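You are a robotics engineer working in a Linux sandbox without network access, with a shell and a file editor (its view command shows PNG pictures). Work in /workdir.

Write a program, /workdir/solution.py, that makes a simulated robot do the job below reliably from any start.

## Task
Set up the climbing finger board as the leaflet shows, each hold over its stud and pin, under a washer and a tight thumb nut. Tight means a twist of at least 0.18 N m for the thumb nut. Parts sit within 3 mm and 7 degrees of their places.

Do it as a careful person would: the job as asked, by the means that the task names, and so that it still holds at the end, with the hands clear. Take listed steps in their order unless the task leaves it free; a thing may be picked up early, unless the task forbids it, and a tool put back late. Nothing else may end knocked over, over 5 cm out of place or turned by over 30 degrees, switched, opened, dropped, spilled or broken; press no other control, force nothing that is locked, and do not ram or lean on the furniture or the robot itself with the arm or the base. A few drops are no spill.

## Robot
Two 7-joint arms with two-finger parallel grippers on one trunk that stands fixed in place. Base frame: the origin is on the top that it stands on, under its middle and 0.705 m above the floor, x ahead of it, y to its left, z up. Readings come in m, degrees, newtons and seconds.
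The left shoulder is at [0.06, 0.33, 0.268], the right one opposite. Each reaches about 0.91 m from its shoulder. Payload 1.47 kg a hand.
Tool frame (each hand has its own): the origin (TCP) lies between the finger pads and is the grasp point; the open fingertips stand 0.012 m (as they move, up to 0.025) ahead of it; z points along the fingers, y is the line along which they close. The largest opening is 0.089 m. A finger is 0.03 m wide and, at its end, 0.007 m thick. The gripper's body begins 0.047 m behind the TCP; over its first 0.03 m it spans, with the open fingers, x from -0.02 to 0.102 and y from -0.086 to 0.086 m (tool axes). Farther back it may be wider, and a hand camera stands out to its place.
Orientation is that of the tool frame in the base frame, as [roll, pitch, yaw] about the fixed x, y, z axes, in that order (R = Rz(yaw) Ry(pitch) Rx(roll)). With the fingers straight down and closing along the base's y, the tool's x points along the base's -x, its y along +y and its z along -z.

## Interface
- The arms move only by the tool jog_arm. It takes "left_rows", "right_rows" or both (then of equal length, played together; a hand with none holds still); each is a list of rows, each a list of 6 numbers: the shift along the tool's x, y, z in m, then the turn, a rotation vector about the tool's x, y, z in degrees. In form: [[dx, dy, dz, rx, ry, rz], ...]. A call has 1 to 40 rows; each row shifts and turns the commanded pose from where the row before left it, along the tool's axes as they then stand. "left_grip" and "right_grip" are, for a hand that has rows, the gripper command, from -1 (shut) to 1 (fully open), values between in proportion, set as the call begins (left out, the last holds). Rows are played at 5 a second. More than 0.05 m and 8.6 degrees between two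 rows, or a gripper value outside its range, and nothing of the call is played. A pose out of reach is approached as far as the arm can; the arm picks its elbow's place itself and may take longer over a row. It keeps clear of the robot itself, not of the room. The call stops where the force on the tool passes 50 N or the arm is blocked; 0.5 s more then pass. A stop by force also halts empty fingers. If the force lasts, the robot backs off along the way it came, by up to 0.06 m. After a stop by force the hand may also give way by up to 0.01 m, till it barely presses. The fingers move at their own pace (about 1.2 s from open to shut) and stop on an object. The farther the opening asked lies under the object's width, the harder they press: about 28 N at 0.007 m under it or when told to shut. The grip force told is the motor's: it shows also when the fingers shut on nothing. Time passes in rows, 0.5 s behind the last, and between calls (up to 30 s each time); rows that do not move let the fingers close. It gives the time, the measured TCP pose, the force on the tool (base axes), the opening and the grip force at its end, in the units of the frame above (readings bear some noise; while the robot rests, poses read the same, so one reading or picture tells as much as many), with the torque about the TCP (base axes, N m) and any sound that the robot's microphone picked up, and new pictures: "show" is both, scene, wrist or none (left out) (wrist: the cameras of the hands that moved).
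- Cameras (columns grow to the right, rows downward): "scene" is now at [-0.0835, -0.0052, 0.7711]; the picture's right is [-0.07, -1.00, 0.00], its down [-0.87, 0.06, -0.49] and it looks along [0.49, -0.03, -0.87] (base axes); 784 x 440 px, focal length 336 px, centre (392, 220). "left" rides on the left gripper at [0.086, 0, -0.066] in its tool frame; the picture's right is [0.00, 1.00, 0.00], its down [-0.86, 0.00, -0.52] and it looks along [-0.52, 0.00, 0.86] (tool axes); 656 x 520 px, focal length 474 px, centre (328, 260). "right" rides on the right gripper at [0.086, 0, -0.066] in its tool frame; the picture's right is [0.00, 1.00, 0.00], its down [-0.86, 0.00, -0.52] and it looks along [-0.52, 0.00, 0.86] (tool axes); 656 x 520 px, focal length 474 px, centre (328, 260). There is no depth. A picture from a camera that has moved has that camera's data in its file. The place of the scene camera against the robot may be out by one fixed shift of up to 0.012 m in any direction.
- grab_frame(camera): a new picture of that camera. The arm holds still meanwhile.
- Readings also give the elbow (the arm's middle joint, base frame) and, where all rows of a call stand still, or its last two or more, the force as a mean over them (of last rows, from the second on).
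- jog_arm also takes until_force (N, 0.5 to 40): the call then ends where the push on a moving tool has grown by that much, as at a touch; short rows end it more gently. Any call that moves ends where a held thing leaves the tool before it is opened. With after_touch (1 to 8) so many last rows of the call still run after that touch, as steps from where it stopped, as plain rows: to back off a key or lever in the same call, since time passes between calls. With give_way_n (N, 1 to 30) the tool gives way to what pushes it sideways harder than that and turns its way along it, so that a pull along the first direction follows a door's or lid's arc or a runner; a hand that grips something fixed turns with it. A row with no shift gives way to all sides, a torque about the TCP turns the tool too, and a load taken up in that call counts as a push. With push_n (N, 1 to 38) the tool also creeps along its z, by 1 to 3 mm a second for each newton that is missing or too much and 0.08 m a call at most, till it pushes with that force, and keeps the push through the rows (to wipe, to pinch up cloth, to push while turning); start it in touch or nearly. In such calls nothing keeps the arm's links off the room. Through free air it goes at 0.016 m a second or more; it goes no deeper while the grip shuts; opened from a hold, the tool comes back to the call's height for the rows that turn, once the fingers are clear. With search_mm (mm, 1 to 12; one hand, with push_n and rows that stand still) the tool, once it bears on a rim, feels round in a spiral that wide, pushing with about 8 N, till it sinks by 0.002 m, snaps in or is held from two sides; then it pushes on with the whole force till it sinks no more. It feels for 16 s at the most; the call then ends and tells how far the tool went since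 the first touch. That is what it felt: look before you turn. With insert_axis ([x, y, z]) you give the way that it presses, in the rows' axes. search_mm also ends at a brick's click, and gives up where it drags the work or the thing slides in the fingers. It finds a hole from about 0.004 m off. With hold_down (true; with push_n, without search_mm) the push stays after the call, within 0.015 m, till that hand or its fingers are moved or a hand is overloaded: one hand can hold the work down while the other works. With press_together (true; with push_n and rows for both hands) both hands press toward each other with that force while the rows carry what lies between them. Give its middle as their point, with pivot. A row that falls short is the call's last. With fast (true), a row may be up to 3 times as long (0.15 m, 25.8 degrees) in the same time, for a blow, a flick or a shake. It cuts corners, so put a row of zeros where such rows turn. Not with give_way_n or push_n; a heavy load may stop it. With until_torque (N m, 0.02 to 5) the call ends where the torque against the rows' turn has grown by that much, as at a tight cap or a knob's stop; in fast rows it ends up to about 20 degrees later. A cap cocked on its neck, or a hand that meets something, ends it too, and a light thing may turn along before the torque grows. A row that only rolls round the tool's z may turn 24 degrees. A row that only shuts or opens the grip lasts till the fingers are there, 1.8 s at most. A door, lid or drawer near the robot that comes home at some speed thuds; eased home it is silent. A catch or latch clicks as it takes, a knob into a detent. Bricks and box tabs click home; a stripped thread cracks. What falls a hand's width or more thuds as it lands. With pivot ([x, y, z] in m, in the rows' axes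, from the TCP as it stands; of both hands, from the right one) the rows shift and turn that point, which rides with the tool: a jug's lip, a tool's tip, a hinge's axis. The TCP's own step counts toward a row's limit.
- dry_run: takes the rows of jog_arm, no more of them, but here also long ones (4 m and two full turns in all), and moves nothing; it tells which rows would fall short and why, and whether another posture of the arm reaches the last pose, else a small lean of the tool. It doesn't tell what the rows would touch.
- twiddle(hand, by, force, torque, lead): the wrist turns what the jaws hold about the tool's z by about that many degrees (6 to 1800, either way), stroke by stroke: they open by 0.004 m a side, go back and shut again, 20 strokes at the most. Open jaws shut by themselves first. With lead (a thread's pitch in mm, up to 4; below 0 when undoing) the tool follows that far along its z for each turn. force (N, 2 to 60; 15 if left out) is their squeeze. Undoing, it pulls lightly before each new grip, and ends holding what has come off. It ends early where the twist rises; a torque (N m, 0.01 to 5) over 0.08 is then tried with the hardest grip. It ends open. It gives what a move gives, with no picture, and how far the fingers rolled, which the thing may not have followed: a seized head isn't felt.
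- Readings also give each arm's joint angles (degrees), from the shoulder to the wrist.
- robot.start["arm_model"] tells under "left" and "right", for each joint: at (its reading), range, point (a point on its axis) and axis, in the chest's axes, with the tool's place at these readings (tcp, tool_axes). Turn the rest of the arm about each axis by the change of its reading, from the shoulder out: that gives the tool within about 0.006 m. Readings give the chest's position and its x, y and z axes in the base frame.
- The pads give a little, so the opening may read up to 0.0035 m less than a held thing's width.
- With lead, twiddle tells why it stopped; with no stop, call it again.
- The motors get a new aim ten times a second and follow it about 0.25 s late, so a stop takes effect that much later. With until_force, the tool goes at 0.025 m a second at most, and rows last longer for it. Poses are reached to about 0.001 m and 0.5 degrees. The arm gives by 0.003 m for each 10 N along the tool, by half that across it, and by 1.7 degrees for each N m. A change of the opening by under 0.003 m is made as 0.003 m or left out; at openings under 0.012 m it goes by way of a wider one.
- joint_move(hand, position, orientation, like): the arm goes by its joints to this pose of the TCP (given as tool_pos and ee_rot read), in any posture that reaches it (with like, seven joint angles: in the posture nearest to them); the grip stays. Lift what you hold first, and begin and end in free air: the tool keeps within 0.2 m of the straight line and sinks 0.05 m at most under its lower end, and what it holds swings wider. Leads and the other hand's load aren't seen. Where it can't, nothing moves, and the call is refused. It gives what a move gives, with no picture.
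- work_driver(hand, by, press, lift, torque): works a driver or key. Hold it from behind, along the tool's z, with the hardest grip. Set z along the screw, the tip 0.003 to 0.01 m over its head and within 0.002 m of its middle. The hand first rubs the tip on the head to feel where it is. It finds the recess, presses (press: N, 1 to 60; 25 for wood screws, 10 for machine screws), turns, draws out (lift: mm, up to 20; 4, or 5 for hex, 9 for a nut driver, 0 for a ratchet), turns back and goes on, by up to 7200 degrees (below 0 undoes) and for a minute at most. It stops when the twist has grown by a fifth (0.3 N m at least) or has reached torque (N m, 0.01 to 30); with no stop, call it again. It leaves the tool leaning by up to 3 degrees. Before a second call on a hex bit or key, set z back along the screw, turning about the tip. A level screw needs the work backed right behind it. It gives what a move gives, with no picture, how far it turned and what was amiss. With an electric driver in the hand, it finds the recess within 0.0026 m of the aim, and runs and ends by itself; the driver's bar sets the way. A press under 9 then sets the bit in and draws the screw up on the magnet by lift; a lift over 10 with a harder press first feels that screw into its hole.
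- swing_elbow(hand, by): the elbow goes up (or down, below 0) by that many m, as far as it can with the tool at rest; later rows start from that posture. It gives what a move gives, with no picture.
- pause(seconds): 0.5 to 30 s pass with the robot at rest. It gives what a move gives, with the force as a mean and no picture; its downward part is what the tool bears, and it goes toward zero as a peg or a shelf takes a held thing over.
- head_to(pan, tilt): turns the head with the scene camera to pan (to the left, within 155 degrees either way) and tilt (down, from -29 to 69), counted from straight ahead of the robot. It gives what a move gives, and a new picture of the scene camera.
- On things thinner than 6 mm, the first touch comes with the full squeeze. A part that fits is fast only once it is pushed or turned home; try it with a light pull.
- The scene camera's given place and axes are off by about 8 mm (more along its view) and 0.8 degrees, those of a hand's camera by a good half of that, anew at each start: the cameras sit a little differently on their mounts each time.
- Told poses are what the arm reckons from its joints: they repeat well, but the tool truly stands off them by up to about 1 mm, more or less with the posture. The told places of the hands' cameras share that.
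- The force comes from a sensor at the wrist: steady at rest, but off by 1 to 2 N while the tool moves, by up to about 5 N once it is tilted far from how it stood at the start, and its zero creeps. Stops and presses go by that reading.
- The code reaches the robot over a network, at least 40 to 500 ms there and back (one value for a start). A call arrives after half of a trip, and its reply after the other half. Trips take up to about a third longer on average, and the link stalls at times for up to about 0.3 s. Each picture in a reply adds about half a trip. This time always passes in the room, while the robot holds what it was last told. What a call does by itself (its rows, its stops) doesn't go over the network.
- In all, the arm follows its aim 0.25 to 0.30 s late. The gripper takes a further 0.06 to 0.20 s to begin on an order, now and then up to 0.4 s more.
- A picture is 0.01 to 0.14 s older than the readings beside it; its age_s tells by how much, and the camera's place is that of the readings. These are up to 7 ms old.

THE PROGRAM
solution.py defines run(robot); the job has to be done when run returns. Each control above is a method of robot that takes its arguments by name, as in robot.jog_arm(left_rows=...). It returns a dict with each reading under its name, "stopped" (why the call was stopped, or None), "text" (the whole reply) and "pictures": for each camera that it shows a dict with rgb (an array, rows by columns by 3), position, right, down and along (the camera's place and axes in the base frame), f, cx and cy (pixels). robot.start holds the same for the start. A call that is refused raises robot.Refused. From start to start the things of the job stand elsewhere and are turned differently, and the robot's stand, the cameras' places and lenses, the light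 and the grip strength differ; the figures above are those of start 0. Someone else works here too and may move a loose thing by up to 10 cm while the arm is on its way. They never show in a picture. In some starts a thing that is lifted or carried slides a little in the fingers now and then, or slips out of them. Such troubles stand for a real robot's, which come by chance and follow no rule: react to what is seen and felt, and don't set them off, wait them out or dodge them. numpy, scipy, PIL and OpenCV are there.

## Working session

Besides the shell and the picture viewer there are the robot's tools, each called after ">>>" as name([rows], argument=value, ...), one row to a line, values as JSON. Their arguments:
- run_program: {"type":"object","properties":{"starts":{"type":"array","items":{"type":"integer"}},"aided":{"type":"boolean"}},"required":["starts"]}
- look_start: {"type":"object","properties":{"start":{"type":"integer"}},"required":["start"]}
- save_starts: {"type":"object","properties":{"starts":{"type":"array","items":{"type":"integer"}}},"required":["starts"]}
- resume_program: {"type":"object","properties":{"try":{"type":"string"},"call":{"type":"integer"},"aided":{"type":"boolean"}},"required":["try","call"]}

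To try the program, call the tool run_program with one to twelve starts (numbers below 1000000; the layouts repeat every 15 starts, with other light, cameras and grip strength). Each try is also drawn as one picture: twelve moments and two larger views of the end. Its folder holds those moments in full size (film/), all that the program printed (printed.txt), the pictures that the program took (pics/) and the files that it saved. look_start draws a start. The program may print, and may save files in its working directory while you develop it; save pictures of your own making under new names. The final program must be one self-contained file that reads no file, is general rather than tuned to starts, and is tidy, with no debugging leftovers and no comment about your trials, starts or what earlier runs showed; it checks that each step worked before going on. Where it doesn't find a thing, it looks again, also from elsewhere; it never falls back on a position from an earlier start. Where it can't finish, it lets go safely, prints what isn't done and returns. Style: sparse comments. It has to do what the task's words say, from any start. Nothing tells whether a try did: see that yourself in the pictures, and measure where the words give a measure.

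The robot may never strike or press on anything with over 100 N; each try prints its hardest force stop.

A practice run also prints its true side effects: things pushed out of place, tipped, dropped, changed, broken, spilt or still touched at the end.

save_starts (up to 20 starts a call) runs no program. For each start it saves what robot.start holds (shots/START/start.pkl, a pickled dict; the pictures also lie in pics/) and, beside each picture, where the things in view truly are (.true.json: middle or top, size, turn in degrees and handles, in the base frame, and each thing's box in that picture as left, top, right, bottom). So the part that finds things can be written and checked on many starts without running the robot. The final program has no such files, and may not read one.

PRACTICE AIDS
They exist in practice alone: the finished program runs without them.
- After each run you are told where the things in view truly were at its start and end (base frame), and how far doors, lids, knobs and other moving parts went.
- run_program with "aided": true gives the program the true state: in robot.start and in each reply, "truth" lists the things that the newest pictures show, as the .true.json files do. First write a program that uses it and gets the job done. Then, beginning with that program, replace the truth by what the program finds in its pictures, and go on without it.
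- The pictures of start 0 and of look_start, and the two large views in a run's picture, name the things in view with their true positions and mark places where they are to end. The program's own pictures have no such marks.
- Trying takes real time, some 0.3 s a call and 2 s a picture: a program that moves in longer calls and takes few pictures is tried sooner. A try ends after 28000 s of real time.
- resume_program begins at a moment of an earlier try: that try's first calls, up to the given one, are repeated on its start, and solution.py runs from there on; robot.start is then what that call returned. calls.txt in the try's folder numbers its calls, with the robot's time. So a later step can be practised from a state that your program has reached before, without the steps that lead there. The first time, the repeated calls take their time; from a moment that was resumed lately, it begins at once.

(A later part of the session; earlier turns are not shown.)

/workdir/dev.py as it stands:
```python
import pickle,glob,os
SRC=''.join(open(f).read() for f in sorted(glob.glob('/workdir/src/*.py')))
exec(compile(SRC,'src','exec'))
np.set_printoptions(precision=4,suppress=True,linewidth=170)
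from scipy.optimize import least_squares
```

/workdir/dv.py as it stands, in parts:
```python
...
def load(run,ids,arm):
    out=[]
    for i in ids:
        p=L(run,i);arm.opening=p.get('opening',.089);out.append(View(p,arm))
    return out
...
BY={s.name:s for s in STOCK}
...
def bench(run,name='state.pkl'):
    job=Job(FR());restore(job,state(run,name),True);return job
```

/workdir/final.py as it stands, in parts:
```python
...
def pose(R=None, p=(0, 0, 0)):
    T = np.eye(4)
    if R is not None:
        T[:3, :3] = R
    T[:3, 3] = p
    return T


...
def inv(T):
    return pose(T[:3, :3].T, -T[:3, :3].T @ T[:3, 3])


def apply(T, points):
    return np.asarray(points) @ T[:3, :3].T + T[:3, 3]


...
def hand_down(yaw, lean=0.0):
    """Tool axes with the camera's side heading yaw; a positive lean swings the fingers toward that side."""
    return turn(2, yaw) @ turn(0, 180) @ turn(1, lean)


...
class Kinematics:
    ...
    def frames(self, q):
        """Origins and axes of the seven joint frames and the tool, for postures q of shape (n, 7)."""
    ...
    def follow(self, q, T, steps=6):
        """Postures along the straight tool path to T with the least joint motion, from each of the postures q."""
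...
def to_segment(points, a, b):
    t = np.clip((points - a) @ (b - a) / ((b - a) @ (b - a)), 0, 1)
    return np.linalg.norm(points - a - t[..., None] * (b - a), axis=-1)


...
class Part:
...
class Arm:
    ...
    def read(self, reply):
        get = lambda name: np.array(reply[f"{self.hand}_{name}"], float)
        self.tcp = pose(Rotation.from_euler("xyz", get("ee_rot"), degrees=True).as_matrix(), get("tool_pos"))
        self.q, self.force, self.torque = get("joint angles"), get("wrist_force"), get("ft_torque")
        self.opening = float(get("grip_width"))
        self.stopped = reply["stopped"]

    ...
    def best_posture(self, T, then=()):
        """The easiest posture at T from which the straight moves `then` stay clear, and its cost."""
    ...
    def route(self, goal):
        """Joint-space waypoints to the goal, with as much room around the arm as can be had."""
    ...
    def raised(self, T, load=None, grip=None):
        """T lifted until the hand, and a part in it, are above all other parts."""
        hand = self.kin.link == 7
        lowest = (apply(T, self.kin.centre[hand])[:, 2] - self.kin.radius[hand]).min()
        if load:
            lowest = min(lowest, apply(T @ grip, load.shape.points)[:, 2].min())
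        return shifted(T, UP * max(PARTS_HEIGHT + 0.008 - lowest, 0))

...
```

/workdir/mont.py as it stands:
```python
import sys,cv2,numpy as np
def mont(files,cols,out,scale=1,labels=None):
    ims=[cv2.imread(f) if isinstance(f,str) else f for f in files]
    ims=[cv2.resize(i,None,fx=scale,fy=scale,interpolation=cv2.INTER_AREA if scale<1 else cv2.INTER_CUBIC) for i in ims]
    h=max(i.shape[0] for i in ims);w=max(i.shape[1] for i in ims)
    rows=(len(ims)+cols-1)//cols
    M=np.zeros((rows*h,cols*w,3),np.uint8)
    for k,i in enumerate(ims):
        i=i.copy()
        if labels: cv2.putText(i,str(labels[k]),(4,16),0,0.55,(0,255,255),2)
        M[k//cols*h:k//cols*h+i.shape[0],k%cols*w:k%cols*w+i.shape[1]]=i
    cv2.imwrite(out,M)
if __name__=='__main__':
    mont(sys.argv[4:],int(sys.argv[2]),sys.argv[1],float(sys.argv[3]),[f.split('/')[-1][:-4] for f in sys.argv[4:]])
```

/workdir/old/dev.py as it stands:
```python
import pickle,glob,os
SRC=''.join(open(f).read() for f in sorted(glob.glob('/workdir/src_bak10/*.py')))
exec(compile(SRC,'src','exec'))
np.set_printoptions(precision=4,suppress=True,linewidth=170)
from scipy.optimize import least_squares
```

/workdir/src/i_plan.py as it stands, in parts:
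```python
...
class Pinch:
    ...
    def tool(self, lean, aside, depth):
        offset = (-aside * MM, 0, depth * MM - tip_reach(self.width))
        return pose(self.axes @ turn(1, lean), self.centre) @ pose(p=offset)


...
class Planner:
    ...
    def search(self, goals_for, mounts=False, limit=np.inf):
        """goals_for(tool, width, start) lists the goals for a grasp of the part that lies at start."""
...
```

```bash
cd /workdir; for f in runs/022_start47 runs/024_start33 runs/026_start39 runs/026_start79 runs/027_start48 runs/027_start56 runs/027_start61 runs/029_start72 runs/029_start87; do echo == $f; grep -B12 -A14 "SLIP" $f/log.txt | grep -E "PLAN|lifted|SLIP|look_around|closed" | cut -c1-210; done
```

```text
== runs/022_start47
[622 p114 t1626 c89] PLAN peg True left cost 0.8 p[526.9 351.4 79.2] r[-180.0 -0.0 94.9] -> p[435.9 70.6 76.9] r[-179.9 0.1 90.0] open 39
[629 p116 t1637 c89] closed 24.8 of 25.0 F [-0.1  0.3  0.2] p[0.6 -0.1 -0.1] r[0.2 0.0 -0.3]
[630 p116 t1640 c89] lifted [-0.1 -0.5 -0.2]
[631 p116 t1642 c89] SLIP jog_arm stopped in row 3 (left hand): the held thing left the tool; the commanded pose is now the measured one 0.0148 p[527.0 351.3 164.0] r[-179.8 0.0 89.5]
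[638 p119 t1649 c89] look_around [0.53 0.35 0.06] 3 [] 17
[638 p119 t1649 c90] PLAN peg True left cost 0.8 p[616.5 302.8 79.2] r[180.0 -0.0 84.9] -> p[435.9 70.6 76.9] r[-179.9 0.1 90.0] open 39
[645 p121 t1661 c90] closed 24.4 of 25.0 F [-0.2 -0.1  0.2] p[-0.0 -0.5 0.1] r[-0.1 0.0 -0.3]
[646 p121 t1664 c90] lifted [-0.3  0.2 -0.4]
== runs/024_start33
[132 p43 t248 c55] PLAN blue hold True right cost 2.2 p[281.0 -260.3 33.6] r[-180.0 0.0 42.0] -> p[454.4 209.5 51.4] r[179.9 -0.1 44.9] open 62
[142 p45 t265 c56] closed 48.0 of 48.1 F [0.  0.2 0.5] p[-0.2 0.5 0.0] r[-0.0 -0.0 -0.1]
[143 p45 t267 c56] SLIP jog_arm stopped in row 9 (right hand): the held thing left the tool; the commanded pose is now the measured one 0.0381 p[282.5 -260.0 60.9] r[180.0 -0.1 42.3]
[151 p48 t277 c56] look_around [ 0.28 -0.26  0.04] 3 [] 17
[151 p48 t277 c56] PLAN blue hold True right cost 1.8 p[280.6 -260.3 33.6] r[-180.0 -0.0 -138.1] -> p[454.4 209.5 51.4] r[-179.9 0.1 -135.1] open 62
[157 p50 t287 c57] closed 48.0 of 48.1 F [0.2 0.1 0.6] p[0.1 -0.1 0.4] r[0.1 -0.1 0.4]
[158 p50 t290 c57] lifted [ 0.4 -0.2 -0.8]
== runs/026_start39
[161 p46 t241 c53] look_around [ 0.61  0.57 -0.  ] 3 [] 13
[162 p46 t245 c54] PLAN dark rung True right cost 3.1 p[142.6 -123.8 36.5] r[-180.0 -0.0 44.0] -> p[348.2 137.1 53.7] r[180.0 -0.0 -135.1] open 38
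[169 p48 t258 c54] closed 24.0 of 24.0 F [ 0.3  0.4 -0.4] p[0.4 0.1 -0.4] r[0.1 -0.3 -0.3]
[170 p48 t260 c54] lifted [0.2 0.  0.1]
[171 p48 t262 c54] SLIP jog_arm stopped in row 4 (right hand): the held thing left the tool; the commanded pose is now the measured one 0.0139 p[143.3 -126.0 121.4] r[-179.9 0.4 44.1]
[178 p51 t271 c57] look_around [ 0.13 -0.14  0.04] 3 [] 13
[178 p51 t271 c58] PLAN dark rung True right cost 3.0 p[139.0 -127.8 36.5] r[180.0 0.0 -136.2] -> p[351.8 140.6 53.6] r[-180.0 0.0 44.9] open 38
[185 p53 t289 c58] closed 24.0 of 24.0 F [ 0.1  0.5 -0.3] p[-0.6 -0.3 0.4] r[-0.1 -0.1 0.1]
[186 p53 t291 c58] lifted [-0.2  0.  -0.3]
== runs/026_start79
[111 p34 t179 c36] PLAN pale rung True right cost 2.0 p[260.9 -271.1 36.5] r[180.0 -0.0 134.8] -> p[397.1 111.5 53.9] r[-180.0 -0.0 -135.1] open 38
[119 p36 t194 c37] closed 24.0 of 24.0 F [-0.3  0.3  0.1] p[0.3 -0.7 -0.2] r[-0.1 0.2 0.0]
[120 p36 t196 c37] lifted [ 0.3  0.1 -0.2]
[124 p36 t204 c37] SLIP jog_arm stopped in row 5 (right hand): the held thing left the tool; the commanded pose is now the measured one 0.0135 p[397.6 111.1 101.3] r[-179.7 -0.1 -135.1]
[135 p39 t219 c37] look_around [0.4  0.11 0.03] 3 [] 17
[136 p39 t221 c38] PLAN red hold True right cost 1.3 p[263.2 -114.1 32.2] r[-180.0 0.0 143.1] -> p[303.3 47.0 49.1] r[179.9 0.0 135.0] open 71
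[143 p41 t235 c38] closed 57.2 of 56.9 F [-0.4 -0.2  0.6] p[-0.3 0.1 -0.4] r[-0.4 -0.1 -0.2]
[144 p41 t237 c38] lifted [-0.1  0.  -1.1]
== runs/027_start48
[86 p28 t136 c39] PLAN dark rung True right cost 1.4 p[175.9 -69.6 36.5] r[180.0 0.0 -134.9] -> p[360.6 148.2 54.0] r[-180.0 -0.0 -134.9] open 38
[92 p30 t147 c40] closed 23.9 of 24.0 F [-0.6  0.2 -0.2] p[-0.3 -0.9 -0.1] r[0.1 0.0 -0.2]
[93 p30 t149 c40] lifted [-0.2  0.1 -0.4]
[94 p30 t151 c40] SLIP jog_arm stopped in row 4 (right hand): the held thing left the tool; the commanded pose is now the measured one 0.0144 p[175.8 -69.5 121.6] r[-180.0 0.0 -134.8]
[101 p33 t157 c42] look_around [ 0.18 -0.07  0.04] 3 [] 17
[101 p33 t157 c42] PLAN dark rung True right cost 2.1 p[187.3 -77.3 36.5] r[-180.0 0.0 45.8] -> p[360.6 148.2 54.0] r[-180.0 -0.0 -134.9] open 38
[108 p35 t173 c43] closed 23.9 of 24.0 F [-0.6  0.  -0.2] p[0.5 -0.3 0.2] r[0.1 -0.2 -0.1]
[109 p35 t176 c43] lifted [ 0.6 -0.2  0.3]
[184 p53 t311 c66] PLAN blue hold True right cost 2.2 p[281.8 -260.2 33.6] r[-180.0 -0.0 42.2] -> p[454.2 209.5 52.1] r[-180.0 -0.1 45.0] open 62
[191 p55 t324 c66] closed 47.9 of 48.1 F [-0.7  0.5 -0.1] p[-0.5 0.4 0.0] r[-0.3 -0.2 0.2]
[192 p55 t326 c66] SLIP jog_arm stopped in row 9 (right hand): the held thing left the tool; the commanded pose is now the measured one 0.0357 p[281.5 -260.1 59.6] r[179.7 0.0 42.0]
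[200 p58 t337 c67] look_around [ 0.28 -0.26  0.04] 3 [] 17
[200 p58 t337 c67] PLAN blue hold True right cost 2.4 p[283.8 -260.8 33.6] r[180.0 -0.0 -139.1] -> p[454.2 209.5 52.1] r[180.0 0.1 -135.0] open 62
[215 p63 t357 c68] look_around [ 0.28 -0.26  0.02] 3 [] 17
[215 p63 t357 c69] PLAN blue hold True right cost 3.6 p[284.4 -260.5 33.6] r[180.0 -0.0 -139.1] -> p[454.2 209.5 52.1] r[180.0 0.1 -135.0] open 62
[228 p68 t375 c70] look_around [ 0.28 -0.26  0.02] 3 [] 17
[228 p68 t375 c71] PLAN blue hold True right cost 4.2 p[284.2 -260.5 33.6] r[-180.0 0.0 40.8] -> p[454.2 209.5 52.1] r[-180.0 -0.1 45.0] open 62
== runs/027_start56
[86 p28 t151 c44] PLAN dark rung True right cost 2.4 p[136.0 -52.2 36.5] r[-180.0 -0.0 -34.5] -> p[369.3 157.1 54.0] r[180.0 0.0 45.0] open 38
[93 p30 t166 c44] closed 24.0 of 24.0 F [0.4 0.  0.6] p[0.3 -0.6 0.3] r[-0.0 0.0 0.1]
[94 p30 t168 c44] lifted [-0.2 -0.2 -0.4]
[96 p30 t172 c44] SLIP joint_move stopped (right hand): the held thing left the tool; the commanded pose is now the measured one 0.014 p[278.8 24.6 154.7] r[-177.1 12.3 -17.3]
[104 p33 t185 c47] look_around [0.26 0.03 0.04] 3 [] 17
[107 p33 t192 c57] PLAN dark rung False right cost 7.6 p[223.4 -10.9 50.9] r[179.7 0.3 150.3] -> p[279.6 -182.9 41.5] r[125.0 0.2 -30.0] open 34
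[117 p35 t219 c57] closed 20.0 of 20.0 F [ 0.3 -0.5  0.5] p[-0.3 0.2 0.2] r[-0.4 0.1 -0.0]
[118 p35 t221 c57] lifted [-0.2 -0.2 -0.5]
[135 p39 t251 c59] look_around [ 0.27 -0.2   0.02] 3 [] 17
[135 p39 t251 c59] PLAN dark rung True right cost 2.0 p[271.0 -197.0 36.5] r[180.0 0.0 152.0] -> p[361.2 148.3 54.2] r[180.0 -0.1 44.9] open 38
== runs/027_start61
[183 p48 t304 c63] PLAN yellow hold True right cost 3.9 p[168.7 -189.4 34.7] r[180.0 10.0 134.9] -> p[381.8 -23.5 52.6] r[179.9 10.0 44.8] open 69
[191 p50 t325 c63] closed 54.8 of 55.1 F [ 0.  -0.1  1. ] p[-0.5 0.4 -0.1] r[0.1 0.1 -0.1]
[192 p50 t327 c63] lifted [ 0.2  0.1 -1.2]
[194 p50 t330 c63] SLIP joint_move stopped (right hand): the held thing left the tool; the commanded pose is now the measured one 0.0447 p[187.2 -181.7 139.8] r[179.7 10.0 119.6]
[201 p53 t338 c64] look_around [ 0.19 -0.18  0.04] 3 [] 17
[201 p53 t338 c67] PLAN yellow hold True right cost 3.5 p[167.6 -185.5 33.1] r[180.0 -10.0 -160.7] -> p[383.5 -20.4 51.1] r[180.0 -9.9 114.8] open 77
[207 p55 t352 c67] closed 62.8 of 63.0 F [0.  0.  0.9] p[0.3 -0.0 0.0] r[0.1 -0.4 -0.2]
[208 p55 t354 c67] lifted [ 0.4 -0.2 -1. ]
== runs/029_start72
[90 p28 t154 c47] PLAN dark rung True right cost 2.9 p[84.7 -129.7 36.5] r[-180.0 0.0 -81.8] -> p[360.5 148.6 54.1] r[-180.0 0.0 44.9] open 38
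[97 p30 t167 c47] closed 24.2 of 24.0 F [ 0.2 -0.3  0.2] p[-0.2 -0.1 1.2] r[-0.1 0.0 0.1]
[98 p30 t170 c47] lifted [ 0.   0.  -0.7]
[99 p30 t171 c47] SLIP jog_arm stopped in row 4 (right hand): the held thing left the tool; the commanded pose is now the measured one 0.0137 p[84.7 -130.2 119.7] r[179.9 -0.1 -81.8]
[106 p33 t179 c49] look_around [ 0.08 -0.13  0.04] 3 [] 17
[106 p33 t179 c50] PLAN dark rung True right cost 3.8 p[88.0 -132.8 36.5] r[-180.0 0.0 -82.4] -> p[360.5 148.6 54.1] r[180.0 -0.0 -135.1] open 38
[112 p35 t191 c50] closed 24.2 of 24.0 F [-0.1 -0.2  1. ] p[-0.1 -0.4 -0.0] r[-0.5 -0.1 0.0]
[113 p35 t193 c50] lifted [ 0.2  0.4 -0.3]
== runs/029_start87
[87 p28 t138 c43] PLAN dark rung True right cost 2.8 p[84.9 -129.9 36.5] r[-180.0 -0.0 -81.6] -> p[360.7 149.3 53.9] r[180.0 0.0 44.9] open 38
[94 p30 t151 c44] closed 23.9 of 24.0 F [-0.1  0.  -0.1] p[0.4 0.3 -0.8] r[0.0 -0.1 0.1]
[95 p30 t153 c44] lifted [ 0.   0.3 -0.5]
[97 p30 t157 c44] SLIP joint_move stopped (right hand): the held thing left the tool; the commanded pose is now the measured one 0.014 p[188.6 -46.6 178.9] r[-170.8 -4.2 171.6]
[104 p33 t163 c46] look_around [ 0.19 -0.05  0.04] 3 [] 17
[104 p33 t163 c46] PLAN dark rung True right cost 1.4 p[176.1 -76.0 36.5] r[-180.0 0.0 -175.0] -> p[360.7 149.3 53.9] r[180.0 0.0 44.9] open 38
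[110 p35 t175 c47] closed 23.9 of 24.0 F [0.2 0.1 0.2] p[0.1 0.3 -0.1] r[0.2 0.2 -0.0]
[111 p35 t177 c47] lifted [-0.3 -0.1 -0.8]
[128 p38 t200 c51] PLAN pale rung True right cost 3.7 p[221.8 -327.4 36.5] r[180.0 -0.0 126.2] -> p[396.8 111.7 53.7] r[180.0 0.0 44.8] open 38
[140 p40 t221 c52] closed 23.9 of 24.0 F [-0.2  0.1  0.2] p[-0.2 0.1 0.9] r[-0.3 -0.2 -0.1]
[141 p40 t223 c52] lifted [-0.1 -0.2 -0.6]
[149 p40 t234 c52] SLIP joint_move stopped (right hand): the held thing left the tool; the commanded pose is now the measured one 0.0137 p[429.5 148.9 266.0] r[-154.9 -1.0 14.2]
[156 p43 t244 c55] look_around [0.43 0.16 0.03] 3 [] 17
[156 p43 t244 c55] PLAN pale rung True left cost 1.3 p[461.9 117.7 53.8] r[180.0 0.0 -60.9] -> p[397.4 112.3 53.7] r[179.9 -0.0 44.9] open 38
[162 p45 t258 c55] closed 23.9 of 24.0 F [ 0.2 -0.1  0.5] p[0.1 -0.4 -0.3] r[-0.2 0.3 -0.2]
[163 p45 t260 c55] lifted [ 0.1  0.  -0.3]
```

```bash
cd /workdir/runs/034_start90/pics; ls | grep png | awk -F_ '$1>440 && $1<520' | tr '\n' ' '; python ../../../mont.py ../../../v/a.png 3 0.75 $(ls | grep png | awk -F_ '$1>445 && $1<490' | head -6); ls ../film
```

```text
446_left.png 453_left.png 454_left.png 458_right.png 471_right.png 473_right.png 477_left.png 479_left.png 486_left.png 493_left.png 494_left.png 499_right.png 509_right.png 511_right.png 515_left.png 517_left.png 00_0s.png
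01_47s.png
02_108s.png
03_193s.png
04_268s.png
05_422s.png
06_579s.png
07_882s.png
08_1102s.png
09_1455s.png
10_1698s.png
11_2029s.png
```

View /workdir/v/a.png

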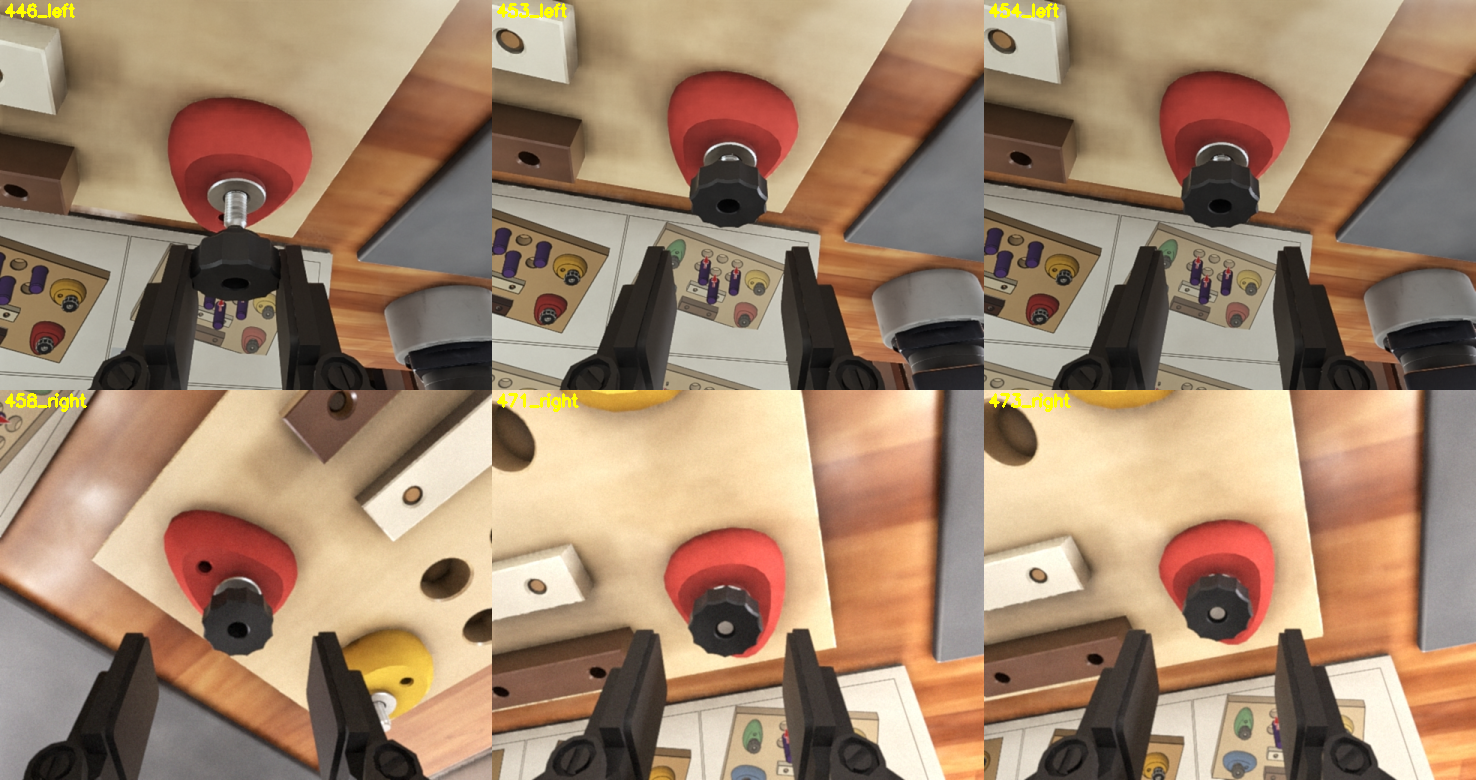

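```bash
cd /workdir; cat > solution.py <<'E'
def run(robot):
    print(robot.start["text"])
    print(robot.start.get("truth"))
    r = robot.jog_arm(right_rows=[[0, 0, -0.006, 0, 0, 0]] * 8)
    r = robot.grab_frame(camera="right")
    print(r.get("truth"))
    open("/workdir/needs_other_file").read()
E
sed -i '$d' solution.py
```

```text
(no output)
```

>>> resume_program(try="034_start90", call=420, aided=true)

```text
start 90: the program ran to its end; ended at 820 s after 2 calls; force stops 0; side effects: none; picture: runs/036_start90/film.png
truly, at the start (base frame, m): red climbing hold middle [0.221, -0.08, 0.02], turned 178.0 degrees; thick washer middle [0.683, 0.148, 0.018], turned 45.0 degrees; thick washer middle [0.724, 0.19, 0.018], turned 45.0 degrees; yellow climbing hold middle [0.138, -0.207, 0.02], turned 46.0 degrees; thick washer middle [0.765, 0.231, 0.018], turned 45.0 degrees; thick washer middle [0.806, 0.272, 0.018], turned 45.0 degrees; dark finger rung middle [0.096, -0.132, 0.019], turned 45.0 degrees; pale finger rung middle [0.062, -0.091, 0.016], turned 46.0 degrees; climbing peg middle [0.562, 0.38, 0.044], turned -5.0 degrees; climbing peg middle [0.44, 0.291, 0.013], turned -49.0 degrees; climbing peg middle [0.588, 0.21, 0.044], turned 156.0 degrees; thumb nut middle [0.626, 0.443, 0.017], turned -30.0 degrees; thumb nut middle [0.581, 0.479, 0.01], turned -57.0 degrees; thumb nut middle [0.859, 0.284, 0.011], turned -118.0 degrees; thumb nut middle [0.647, 0.227, 0.017], turned -175.0 degrees; finger board leaflet middle [0.239, 0.27, 0.133], turned 45.0 degrees
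truly, at the end (base frame, m): red climbing hold middle [0.294, 0.051, 0.037], turned 46.0 degrees; thick washer middle [0.3, 0.046, 0.05], turned 58.0 degrees; blue climbing hold middle [0.449, 0.204, 0.037], turned 136.0 degrees; thick washer middle [0.453, 0.209, 0.05], turned 56.0 degrees; yellow climbing hold middle [0.384, -0.024, 0.037], turned -44.0 degrees; thick washer middle [0.378, -0.03, 0.05], turned 58.0 degrees; green climbing hold middle [0.533, 0.133, 0.037], turned -134.0 degrees; thick washer middle [0.529, 0.136, 0.05], turned 58.0 degrees; dark finger rung middle [0.359, 0.145, 0.036], turned 46.0 degrees; pale finger rung middle [0.396, 0.109, 0.033], turned 46.0 degrees; climbing peg middle [0.562, 0.38, 0.044], turned -5.0 degrees; climbing peg middle [0.439, 0.291, 0.013], turned -49.0 degrees; climbing peg middle [0.587, 0.21, 0.044], turned 156.0 degrees; thumb nut middle [0.626, 0.443, 0.017], turned -30.0 degrees; thumb nut middle [0.301, 0.046, 0.06], turned -64.0 degrees; thumb nut middle [0.859, 0.284, 0.011], turned -118.0 degrees
ilt': 0, 'foot_top_z': [0.009, 0.025]}, {'name': 'finger board', 'centre': [0.415, 0.091, 0.033], 'size': [0.32, 0.22, 0.066], 'yaw': 46.0, 'tilt': 0, 'foot_top_z': [0.0, 0.066]}]
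[{'name': 'red climbing hold', 'centre': [0.294, 0.051, 0.037], 'size': [0.057, 0.07, 0.022], 'yaw': 46.0, 'tilt': 0, 'foot_top_z': [0.026, 0.048]}, {'name': 'thick washer', 'centre': [0.3, 0.046, 0.05], 'size': [0.022, 0.022, 0.004], 'yaw': 58.0, 'tilt': 0, 'foot_top_z': [0.048, 0.052]}, {'name': 'blue climbing hold', 'centre': [0.449, 0.204, 0.037], 'size': [0.048, 0.078, 0.022], 'yaw': 136.0, 'tilt': 0, 'foot_top_z': [0.026, 0.048]}, {'name': 'thick washer', 'centre': [0.453, 0.209, 0.05], 'size': [0.022, 0.022, 0.004], 'yaw': 56.0, 'tilt': 0, 'foot_top_z': [0.048, 0.052]}, {'name': 'yellow climbing hold', 'centre': [0.384, -0.024, 0.037], 'size': [0.055, 0.064, 0.022], 'yaw': -44.0, 'tilt': 0, 'foot_top_z': [0.026, 0.048]}, {'name': 'thick washer', 'centre': [0.378, -0.03, 0.05], 'size': [0.022, 0.022, 0.004], 'yaw': 58.0, 'tilt': 0, 'foot_top_z': [0.048, 0.052]}, {'name': 'thick washer', 'centre': [0.529, 0.136, 0.05], 'size': [0.022, 0.022, 0.004], 'yaw': 58.0, 'tilt': 0, 'foot_top_z': [0.048, 0.052]}, {'name': 'dark finger rung', 'centre': [0.359, 0.145, 0.036], 'size': [0.092, 0.024, 0.02], 'yaw': 46.0, 'tilt': 0, 'foot_top_z': [0.026, 0.046]}, {'name': 'pale finger rung', 'centre': [0.396, 0.109, 0.033], 'size': [0.092, 0.024, 0.014], 'yaw': 46.0, 'tilt': 0, 'foot_top_z': [0.026, 0.04]}, {'name': 'climbing peg', 'centre': [0.562, 0.38, 0.044], 'size': [0.025, 0.025, 0.07], 'yaw': -5.0, 'tilt': 0, 'foot_top_z': [0.009, 0.079]}, {'name': 'climbing peg', 'centre': [0.439, 0.291, 0.013], 'size': [0.025, 0.025, 0.07], 'yaw': -49.0, 'tilt': 90, 'foot_top_z': [-0.004, 0.029]}, {'name': 'climbing peg', 'centre': [0.587, 0.21, 0.044], 'size': [0.025, 0.025, 0.07], 'yaw': 156.0, 'tilt': 0, 'foot_top_z': [0.009, 0.079]}, {'name': 'thumb nut', 'centre': [0.626, 0.443, 0.017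], 'size': [0.029, 0.029, 0.016], 'yaw': -30.0, 'tilt': 0, 'foot_top_z': [0.009, 0.025]}, {'name': 'thumb nut', 'centre': [0.301, 0.046, 0.06], 'size': [0.029, 0.029, 0.016], 'yaw': -64.0, 'tilt': 0, 'foot_top_z': [0.052, 0.068]}, {'name': 'thumb nut', 'centre': [0.859, 0.284, 0.011], 'size': [0.029, 0.029, 0.016], 'yaw': -118.0, 'tilt': 35, 'foot_top_z': [-0.005, 0.028]}, {'name': 'thumb nut', 'centre': [0.647, 0.227, 0.017], 'size': [0.029, 0.029, 0.016], 'yaw': -175.0, 'tilt': 0, 'foot_top_z': [0.009, 0.025]}]
```

```bash
cd /workdir; cp final.py solution.py
```

```text
(no output)
```

```bash
cd /workdir; cut -c1-300 runs/036_start90/printed.txt | head -30; tail -12 runs/036_start90/calls.txt; ls runs/036_start90/pics | tail -4
```

```text
time_s: 817.2
left_tool_pos: [0.4193, 0.5093, 0.3732]
left_ee_rot: [179.7, -0.2, 90.2]
left_wrist_force: [-0.3, -0.6, -0.2]
left_mean force: [-0.33, -0.55, -0.18]
left_ft_torque: [0.11, -0.06, 0.0]
left_grip_width: 0.0384
left_gripper_force: 0.0
left_joint angles: [57.1, -39.3, -56.5, 106.1, -32.4, 96.6, 93.5]
left_elbow: [0.0079, 0.491, 0.5128]
right_tool_pos: [0.301, 0.0456, 0.0802]
right_ee_rot: [179.3, 0.6, -79.4]
right_wrist_force: [-0.2, 0.0, -0.2]
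right_mean force: [-0.27, 0.03, -0.16]
right_ft_torque: [0.0, -0.05, 0.0]
right_grip_width: 0.0433
right_gripper_force: 0.1
right_joint angles: [92.8, 11.3, -35.8, 132.6, 12.1, 38.9, 127.4]
right_elbow: [0.0861, -0.2289, 0.5471]
chest position: [-0.0001, -0.0001, 0.268]
chest axes: [[1.0, 0.0, 0.0], [0.0, 1.0, 0.0], [0.0, 0.0, 1.0]]
head pan, tilt: [-1.9, 61.0]
fingers rolled: 22.0
strokes: 2
stopped: the twist at the wrist rose to the torque asked for
[{'name': 'red climbing hold', 'centre': [0.294, 0.051, 0.037], 'size': [0.057, 0.07, 0.022], 'yaw': 46.0, 'tilt': 0, 'foot_top_z': [0.026, 0.048]}, {'name': 'thick washer', 'centre': [0.3, 0.046, 0.05], 'size': [0.022, 0.022, 0.004], 'yaw': 58.0, 'tilt': 0, 'foot_top_z': [0.048, 0.052]}, {'name': '
[{'name': 'red climbing hold', 'centre': [0.294, 0.051, 0.037], 'size': [0.057, 0.07, 0.022], 'yaw': 46.0, 'tilt': 0, 'foot_top_z': [0.026, 0.048]}, {'name': 'thick washer', 'centre': [0.3, 0.046, 0.05], 'size': [0.022, 0.022, 0.004], 'yaw': 58.0, 'tilt': 0, 'foot_top_z': [0.048, 0.052]}, {'name': '
411 631.8 s jog_arm
412 635.7 s joint_move
413 637.8 s joint_move
414 638.0 s grab_frame
415 640.4 s jog_arm
416 682.4 s twiddle
417 724.3 s twiddle
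418 765.8 s twiddle
419 803.2 s twiddle
420 817.2 s twiddle
421 819.8 s jog_arm
422 820.0 s grab_frame
470_right.json
470_right.png
```

```bash
cd /workdir; python - <<'E'
import re,glob,collections
rows=[]
for f in sorted(glob.glob('runs/*/log.txt')):
    L=open(f).read().splitlines();tot=0;prev_t=0;last=None
    for l in L:
        m=re.match(r'\[(\d+) p\d+ t(\d+)',l)
        if not m: continue
        t=int(m[2])
        if 'straddle' in l: tot=0
        m=re.search(r"twiddle \{'by': (\S+),.*?\| (.*?) \|.*fingers rolled: (\S+) strokes: (\d+)",l)
        if m:
            by,why,r,s=float(m[1]),m[2],float(m[3]),int(m[4])
            if by==120: rows.append((f[5:-8],tot,r,s,t-prev_t,why[:50]))
            tot+=r
        prev_t=t
print(len(rows))
print(collections.Counter((r[3],r[5]) for r in rows))
import numpy as np
a=np.array([(r[1],r[2],r[4]) for r in rows]);print(np.percentile(a,[0,1,5,25,50,75,95,99,100],axis=0))
for r in rows:
    if r[2]>35 or r[3]!=2 or r[1]<2050 or r[1]>2260: print(r)
E
grep -h "twiddle" runs/0{2,3}*/log.txt | sed 's/.*} | //; s/ |.*//' | sort | uniq -c
```

```text
250
Counter({(2, 'the twist at the wrist rose to the torque asked fo'): 241, (3, 'None'): 4, (4, 'the twist at the wrist rose to the torque asked fo'): 2, (2, 'None'): 1, (5, 'the twist at the wrist rose to the torque asked fo'): 1, (3, 'the twist at the wrist rose to the torque asked fo'): 1})
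[[1.00000e+00 0.00000e+00 1.10000e+01]
 [3.35300e+02 0.00000e+00 1.20000e+01]
 [2.13000e+03 0.00000e+00 1.20000e+01]
 [2.14100e+03 1.00000e+00 1.20000e+01]
 [2.15900e+03 1.00000e+00 1.30000e+01]
 [2.16975e+03 1.75000e+00 1.30000e+01]
 [2.19555e+03 2.65000e+01 1.50000e+01]
 [2.30104e+03 1.20000e+02 2.45100e+01]
 [2.35800e+03 1.20000e+02 3.10000e+01]]
('018_start26', 371.0, 1.0, 2, 11, 'the twist at the wrist rose to the torque asked fo')
('018_start29', 2147.0, 120.0, 2, 12, 'None')
('018_start29', 1.0, 1.0, 2, 13, 'the twist at the wrist rose to the torque asked fo')
('018_start32', 968.0, 1.0, 2, 12, 'the twist at the wrist rose to the torque asked fo')
('018_start35', 805.0, 1.0, 2, 12, 'the twist at the wrist rose to the torque asked fo')
('024_start38', 2184.0, 62.0, 5, 31, 'the twist at the wrist rose to the torque asked fo')
('024_start65', 2167.0, 120.0, 3, 18, 'None')
('024_start65', 2303.0, 0.0, 2, 12, 'the twist at the wrist rose to the torque asked fo')
('026_start77', 301.0, 1.0, 2, 12, 'the twist at the wrist rose to the torque asked fo')
('026_start80', 2358.0, 21.0, 2, 14, 'the twist at the wrist rose to the torque asked fo')
('027_start44', 16.0, 1.0, 2, 13, 'the twist at the wrist rose to the torque asked fo')
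('027_start53', 2143.0, 120.0, 3, 19, 'None')
('027_start53', 2271.0, 1.0, 2, 12, 'the twist at the wrist rose to the torque asked fo')
('027_start53', 2160.0, 120.0, 3, 17, 'None')
('027_start53', 2281.0, 1.0, 2, 20, 'the twist at the wrist rose to the torque asked fo')
('027_start54', 2196.0, 42.0, 2, 15, 'the twist at the wrist rose to the torque asked fo')
('029_start66', 2161.0, 59.0, 4, 30, 'the twist at the wrist rose to the torque asked fo')
('029_start84', 2174.0, 91.0, 4, 25, 'the twist at the wrist rose to the torque asked fo')
('029_start84', 2281.0, 1.0, 2, 13, 'the twist at the wrist rose to the torque asked fo')
('029_start86', 2195.0, 62.0, 3, 24, 'the twist at the wrist rose to the torque asked fo')
('029_start86', 2299.0, 45.0, 2, 15, 'the twist at the wrist rose to the torque asked fo')
('031_start15', 2222.0, 120.0, 3, 18, 'None')
('031_start15', 2343.0, 41.0, 2, 16, 'the twist at the wrist rose to the torque asked fo')
    626 None
      1 [513 p105 t1462 c90] REFUSED twiddle was refused: -2171.0 is not a number from -1800 to 1800
      1 [513 p105 t1462 c90] TROUBLE twiddle was refused: -2171.0 is not a number from -1800 to 1800
      2 the grip shut on nothing
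     49 the jaws are shut, and hold nothing
    426 the twist at the wrist rose to the torque asked for
```

```bash
cd /workdir; cat g7.py; cat ldstate.py; cat dv.py | head -70; cat src/b_kin.py; ls runs/035_start96 | head -5; ls -d runs/*/state10.pkl | wc -l
```

```text
exec(open('old/dv.py').read())
import re
from multiprocessing import Pool
job=bench('029_start83','state0.pkl');PARK={}
for a in job.arms:
    PARK[a.hand]=a.best_posture(pose(hand_down(180),a.kin.shoulder+(0.36,0.18*np.sign(a.kin.shoulder[1]),0.1)))[0]
def case(a):
    run,k,c=a
    job=bench(run,f'state{k}.pkl');shape,target=job.steps[k]
    for a_ in job.arms: a_.park=lambda:None;a_.q=PARK[a_.hand];a_.tcp=a_.kin.tool(a_.q)
    pl=job.choose(shape,target)
    d=(apply(inv(pl.tool),shape.middle)[2]-tip_reach(pl.width))*-1e3
    return f'{run} {k} was {c} now {pl.mounts} {pl.cost:.1f} depth {d:.1f}'
C=[]
for f in sorted(glob.glob('runs/02[4-9]_start*/log.txt')):
    for k,n in enumerate(('dark','pale')):
        m=re.search(f'PLAN {n} rung \\w+ \\w+ cost ([0-9.]+)',open(f).read())
        if m and float(m[1])>4.5: C.append((f.split('/')[1],k,m[1]))
with Pool(2) as P:
    for s in P.imap(case,C): print(s,flush=True)
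def restore(job,d,poses=False):
    r=job.room;by={s.name:s for s in [*STOCK,MAT,TRAY]}
    r.leaflet=d['leaflet'];r.parts=[]
    if 'trays' in d: r.trays={('right' if T[1,3]<0 else 'left'):(by[n],T) for n,T in d['trays']}
    else: r.trays=[(TRAY if any(np.allclose(p['back'],s['back']) for p in d['posts']) else MAT,inv(s['back'])) for s in d['slabs'][1:]]
    if isinstance(r.trays,list): r.trays={('right' if T[1,3]<0 else 'left'):(k,T) for k,T in r.trays}
    r.set_board(d['arms'][0][1])
    for n,T,pl in d['parts']: p=Part(by[n],T);p.placed=pl;r.parts.append(p)
    for a,(m,b,q) in zip(job.arms,d['arms']):
        a.mount,a.calibrated=m,True
        if poses: a.q=q;a.tcp=a.kin.tool(q)
        a.fence()
    for a,b in zip(job.arms,d.get('balances',[])): a.balance=b
    job.steps=[(by[n],T) for n,T in d['steps']]
    job.done={k:r.parts[i] for k,i in d.get('done',{}).items()}
    for p,x in zip(r.parts,d.get('doubted',[])): p.doubted=x
exec(open('/workdir/dev.py').read())
from ld import L,S,uv,xy
from mont import mont
import time,sys
class FA:
    def __init__(s): s.mount=MOUNT.copy();s.opening=.089;s.calibrated=False;s.balance=np.ones(3,np.float32);s.room=Room();s.tcp=np.eye(4)
def load(run,ids,arm):
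    out=[]
    for i in ids:
        p=L(run,i);arm.opening=p.get('opening',.089);out.append(View(p,arm))
    return out
def show(T): return 'p%s rpy%s'%(np.round(T[:3,3]*1e3,2),np.round(Rotation.from_matrix(T[:3,:3]).as_euler('xyz',degrees=True),2))
def overlay(view,items,zoom=1,box=None,gamma=1):
    im=np.ascontiguousarray(view.rgb[:,:,::-1]);o=np.zeros(2)
    if gamma!=1: im=(255*(im/255.)**gamma).astype(np.uint8)
    if box is not None:
        c=view.project(box[0]) if len(box[0])==3 else np.array(box[0]);o=np.round(c-np.array(box[1:])/2)
        im=cv2.warpAffine(im,np.array([[1,0,-o[0]],[0,1,-o[1]]]),tuple(box[1:]))
    im=cv2.resize(im,None,fx=zoom,fy=zoom,interpolation=cv2.INTER_CUBIC)
    for shape,T in items:
        for P,N,k in shape.edges(apply(inv(T),view.eye),(5 if zoom>2 else 4)/view.scale(apply(T,shape.middle))):
            if not len(P): continue
            px=view.project(apply(T,P))
            for p,ok in zip(px,view.shows(px)):
                q=(p-o+.5)*zoom-.5
                if np.abs(q).max()<5000: cv2.circle(im,tuple(np.round(q*8).astype(int)),8 if zoom>1.5 else 4,(255,255,0) if ok else (255,0,255),-1,cv2.LINE_AA,3)
    return im
B0=flat_pose(.416,.093,0,45)
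def calib(run,ids):
    arm=FA();V=load(run,ids,arm)
    f=fit(BOARD,B0,V,(5,5,1,.1,.1,2),reaches=(20,14,10,6,4,2.5,2,2),calibrate=True);arm.calibrated=True
    for v in V: v.covered=None
    return arm,f,V
def grid(im,low,step,every=20):
    im=np.ascontiguousarray(np.nan_to_num(im)[::-1,:,::-1].astype(np.uint8));h,w=im.shape[:2]
    for g in range(-600,700,every):
        x=int(round((g*MM-low[0])/step));y=h-1-int(round((g*MM-low[1])/step))
        cv2.line(im,(x,0),(x,8),(0,0,255));cv2.putText(im,str(g),(x,18),0,.33,(255,0,0));cv2.line(im,(0,y),(8,y),(0,0,255));cv2.putText(im,str(g),(9,y),0,.33,(255,0,0))
    return im
def mosaic(V,plane,low,high,step):
    st=[]
    for v in V:
        im,ok=v.flattened(plane,low,high,step);im[~ok]=np.nan;st.append(im)
    import warnings;warnings.simplefilter('ignore')
    return grid(np.nanmedian(st,0),low,step)
def rp(run,i,arms=None):
    p=pickle.load(open(glob.glob(f'/workdir/runs/{run}*/p{i:03d}.pkl')[0],'rb'));p['rgb']=cv2.imdecode(p['rgb'],1)
    a=FA() if arms is None else arms[p['hand']]
    if arms is None: a.mount=p['mount'];a.calibrated=p.get('calibrated',p['board'] is not None);a.room.board=p['board']
    a.balance=p.get('balance',a.balance);a.opening=p['opening'];a.tcp=p['tcp'];a.load=None;v=View(p,a);v.p=p;return v
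def state(run,name='state.pkl'): return pickle.load(open(glob.glob(f'/workdir/runs/{run}*/{name}')[0],'rb'))
BY={s.name:s for s in STOCK}
def pics(run,ids,out='v/a.png',cols=5,scale=.5,items=None):
    ims=[]
    for i in ids:
        v=rp(run,i);ims.append(overlay(v,items) if items else v.rgb[:,:,::-1].copy())
    mont(ims,cols,out,scale,list(ids))
class FR:
    class Refused(Exception): pass
    def __init__(s,i=4): s.start=S(i)
exec(open('/workdir/ldstate.py').read())
def note(*a): pass
def bench(run,name='state.pkl'):
    job=Job(FR());restore(job,state(run,name),True);return job
# ---------------------------------------------------------------- the arms' build

LINKS = np.array([[0, 0, 0], [0, 0, 0], [0, 0, .293], [.0525, 0, 0], [-.0775, 0, .3425], [0, 0, 0], [-.076, 0, .097]])
FLANGE_TO_TCP = 0.1497
FULL_OPENING = 0.089
LIMIT_SLACK = 2.3    # degrees; swinging the elbow brings a joint no nearer to its limit for sure

# Joint frame, two ends and radius of the capsules that cover the left arm; the right one mirrors it.
CAPSULES = [
    (1, (0, 0, 0), (0, -.06, 0), .05), (1, (0, -.08, .07), (0, -.075, .10), .068),
    (1, (0, -.045, .10), (0, -.03, .10), .06), (1, (0, 0, .10), (0, 0, .2), .056),
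    (2, (0, 0, -.09), (.04, -.035, 0), .052), (3, (0, -.025, 0), (0, .085, 0), .047),
    (3, (0, .085, 0), (-.0775, .075, .085), .047), (3, (-.0775, .075, .085), (-.0775, 0, .09), .049),
    (3, (-.0775, 0, .09), (-.0775, 0, .2), .048), (4, (0, 0, -.15), (0, .052, -.075), .043),
    (4, (0, .052, -.075), (0, .056, 0), .041), (5, (0, -.015, 0), (0, .03, 0), .043),
    (5, (0, 0, 0), (-.076, 0, -.01), .043), (5, (0, 0, 0), (-.076, 0, .05), .04),
    (5, (-.076, 0, -.02), (-.076, 0, .08), .043),
    (7, (0, 0, -.14), (0, 0, -.085), .042), (7, (.04, 0, -.115), (.09, 0, -.072), .022),
    (7, (-.045, 0, -.12), (-.045, 0, -.10), .025),
    (7, (0, -.062, -.058), (0, .062, -.058), .026), (7, (0, -.042, .002), (0, .042, .002), .023),
]


def beads(a, b, spacing=0.035):
    return np.linspace(a, b, int(np.linalg.norm(np.subtract(b, a)) / spacing) + 2)


def tip_reach(opening):
    """How far the fingertips stand ahead of the TCP; they swing on 55 mm links."""
    return 0.055 * np.sqrt(1 - ((opening - 0.018) / 0.11) ** 2) - 0.030


class Kinematics:
    def __init__(self, hand, start):
        model = start["arm_model"][hand]
        self.sense = np.sign(model["axis"][0][2])
        self.shoulder = np.add(model["point"][0], start["chest position"])
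        self.limits = np.array(model["range"], float)
        balls = [(k, c, r) for k, a, b, r in CAPSULES for c in beads(a, b)]
        self.link = np.array([b[0] for b in balls])
        self.centre = np.array([b[1] for b in balls]) * [1, -self.sense, 1]
        self.radius = np.array([b[2] for b in balls])
        self.around_elbow = np.isin(self.link, (2, 3)) | (self.link == 1) & (self.centre[:, 2] > 0.11)

    def frames(self, q):
        """Origins and axes of the seven joint frames and the tool, for postures q of shape (n, 7)."""
        p, R = np.tile(self.shoulder, (len(q), 1)), np.tile(np.eye(3), (len(q), 1, 1))
        origins, axes = [], []
        for i in range(7):
            p = p + R @ LINKS[i]
            R = R @ (turn(1, q[:, i]) if i % 2 else turn(2, self.sense * q[:, i]))
            origins.append(p)
            axes.append(R)
        return np.stack(origins + [p + R[:, :, 2] * FLANGE_TO_TCP], 1), np.stack(axes + [R * [-1, -1, 1]], 1)

    def tool(self, q):
        p, R = self.frames(np.array([q], float))
        return pose(R[0, 7], p[0, 7])

    def balls(self, q):
        p, R = self.frames(q)
        return p[:, self.link] + np.einsum("nkij,kj->nki", R[:, self.link], self.centre)

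    def slack(self, q):
        """Degrees to the nearest joint limit, a stretched elbow counting as one."""
        return np.minimum(np.minimum(q - self.limits[:, 0], self.limits[:, 1] - q).min(-1), q[..., 3] - 28)

    def postures(self, T, wrist=np.arange(-171.0, 172, 3)):
        """All postures that reach T with the last joint at one of the given angles."""
        R6 = (T[:3, :3] * [-1, -1, 1]) @ turn(2, -self.sense * wrist)
        d = T[:3, 3] - T[:3, 2] * FLANGE_TO_TCP - R6 @ LINKS[6] - self.shoulder
        upper, fore = LINKS[2] + LINKS[3], LINKS[4]
        a, b = np.linalg.norm(upper), np.linalg.norm(fore)
        bend = ((d ** 2).sum(1) - a * a - b * b) / (2 * a * b)
        q4 = np.degrees(np.arccos(np.clip(bend, -1, 1))) + angle_between(upper, fore)
        R34 = turn(1, q4)
        w = unit(upper + R34 @ fore)
        t = np.cross([0, 1, 0], w)
        e, y6 = unit(d), R6[:, :, 1]
        along = (e * y6).sum(1)
        across = y6 - along[:, None] * e
        size = np.linalg.norm(across, axis=1) * (R34[:, :, 2] * t).sum(1)
        c = -(R34[:, :, 2] * w).sum(1) * along / np.where(np.abs(size) < 1e-9, 1e-9, size)
        ok = (np.abs(bend) < 1) & (np.abs(c) < 1)
        found = []
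        for side in (1, -1):
            s = side * np.sqrt(np.clip(1 - c * c, 0, 1))
            tw = c[:, None] * unit(across) + s[:, None] * np.cross(e, unit(across))
            R3 = np.stack([e, tw, np.cross(e, tw)], 2) @ np.stack([w, t, np.cross(w, t)], 1)
            M = (R3 @ R34).transpose(0, 2, 1) @ R6
            for flip in (1, -1):
                q = np.degrees(np.c_[
                    self.sense * np.arctan2(flip * R3[:, 1, 2], flip * R3[:, 0, 2]),
                    flip * np.arccos(np.clip(R3[:, 2, 2], -1, 1)),
                    self.sense * np.arctan2(flip * R3[:, 2, 1], -flip * R3[:, 2, 0]),
                    np.radians(q4),
                    self.sense * np.arctan2(-M[:, 0, 1], M[:, 1, 1]),
                    np.arctan2(-M[:, 2, 0], M[:, 2, 2]),
                    np.radians(wrist)])
                found.append(q[ok & (self.slack(q) > 0)])
        return np.vstack(found)

    def jacobian(self, p, R):
        axes = np.stack([R[:, i, :, 1] if i % 2 else self.sense * R[:, i, :, 2] for i in range(7)], 1)
        return np.concatenate([np.cross(axes, p[:, 7:] - p[:, :7]), axes], 2)

    def follow(self, q, T, steps=6):
        """Postures along the straight tool path to T with the least joint motion, from each of the postures q."""
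        q, path = np.array(q, float), []
        for k in range(steps + 1):
            p, R = self.frames(q)
            J = self.jacobian(p, R)
            miss = np.c_[T[:3, 3] - p[:, 7], rotvec(T[:3, :3] @ R[:, 7].transpose(0, 2, 1))]
            for _ in range(2):    # the first joint stands still where it would pass its limit
                pull = np.linalg.solve(J.transpose(0, 2, 1) @ J + 1e-6 * np.eye(6), miss[:, :, None])
                after = q + np.degrees(J @ pull)[:, :, 0] / max(steps - k, 1)
                J[after[:, 0] > np.maximum(self.limits[0, 1] - LIMIT_SLACK, q[:, 0]), 0] = 0
            q = after
            path.append(q)
        return np.stack(path, 1)


calls.txt
film
film.png
log.txt
p000.pkl
66
```

```bash
cd /workdir; cat > mkcarry.py <<'E'
import pickle,glob,os,numpy as np
out=[]
for d in sorted(glob.glob('runs/0[23]*_start*')):
    if not os.path.exists(d+'/state0.pkl') or d[5:8] in('031','032','033'): continue
    last=None
    for f in sorted(glob.glob(d+'/p[0-9]*.pkl')):
        p=pickle.load(open(f,'rb'));p.pop('rgb')
        if last and p['load'] and not last['load'] and last['hand']==p['hand']:
            out.append(dict(run=d[5:],pic=f[-7:-4],hand=p['hand'],q0=last['q'],T0=last['tcp'],q1=p['q'],T1=p['tcp'],load=p['load'],grip=p['grip'],board=p['board']))
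        last=p
pickle.dump(out,open('carries.pkl','wb'));print(len(out))
E
python mkcarry.py
cat > c1.py <<'E'
exec(open('dv.py').read())
from multiprocessing import Pool
C=pickle.load(open('carries.pkl','rb'))
job=bench('029_start83','state0.pkl');PARK={}
for a in job.arms:
    PARK[a.hand]=a.best_posture(pose(hand_down(180),a.kin.shoulder+(0.36,0.18*np.sign(a.kin.shoulder[1]),0.1)))[0]
def case(c):
    job=bench(c['run'],'state0.pkl')
    for a in job.arms: a.q=PARK[a.hand];a.tcp=a.kin.tool(a.q)
    a=[a for a in job.arms if a.hand==c['hand']][0]
    a.load=Part(BY[c['load']],c['T0']@c['grip']);a.grip=c['grip']
    up=lambda q,T:a.kin.follow(q[None],a.raised(T,a.load,a.grip),6)[0,-1]
    a.q=up(c['q0'],c['T0']);a.tcp=a.kin.tool(a.q);goal=up(c['q1'],c['T1'])
    path=a.kin.follow(a.q[None],a.kin.tool(goal),16)[0]
    if np.abs(path[-1]-goal).max()<12: return None
    t=time.time()
    try: way=a.route(goal)
    except Refusal: return (c['run'],c['pic'],c['load'],9,9,9,0,0)
    Q=np.vstack([np.linspace(x,y,20) for x,y in zip([a.q]+way,way)])
    p=a.kin.frames(Q)[0][:,7];b=apply(inv(c['board']),p)
    flat=p*(1,1,0)
    return (c['run'],c['pic'],c['load'],to_segment(flat,flat[0],flat[-1]).max(),b[:,1].min()-min(b[0,1],b[-1,1],-0.08),p[:,2].max()-max(p[0,2],p[-1,2]),len(way),time.time()-t)
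with Pool(2) as P: R=P.map(case,C[::int(sys.argv[1])])
n=len(R);R=[r for r in R if r];A=np.array([r[3:] for r in R])
print(n,len(R));print(np.percentile(A,[0,5,25,50,75,90,95,99,100],axis=0))
print('over edge',(A[:,1]<-0.03).sum(),(A[:,1]<-0.06).sum(),'high',(A[:,2]>0.05).sum(),(A[:,2]>0.1).sum(),'aside',(A[:,0]>0.06).sum(),(A[:,0]>0.12).sum())
pickle.dump(R,open('c1.pkl','wb'))
E
time python c1.py 1
```

```text
763
763 543
[[ 0.0024 -0.2339  0.0004  1.      0.0099]
 [ 0.0072 -0.1033  0.0141  1.      0.0106]
 [ 0.0273 -0.0182  0.0448  1.      0.0112]
 [ 0.0443  0.      0.09    1.      0.012 ]
 [ 0.0864  0.0218  0.1767  2.      0.0157]
 [ 0.1157  0.0563  0.2469  3.      0.0215]
 [ 0.1346  0.1054  0.2692  3.      0.0251]
 [ 0.2941  0.112   0.3588  3.      0.1559]
 [ 0.3694  0.1589  0.4909  3.      0.2556]]
over edge 112 62 high 372 260 aside 203 49
real	0m12.826s
user	0m23.004s
sys	0m0.786s
```

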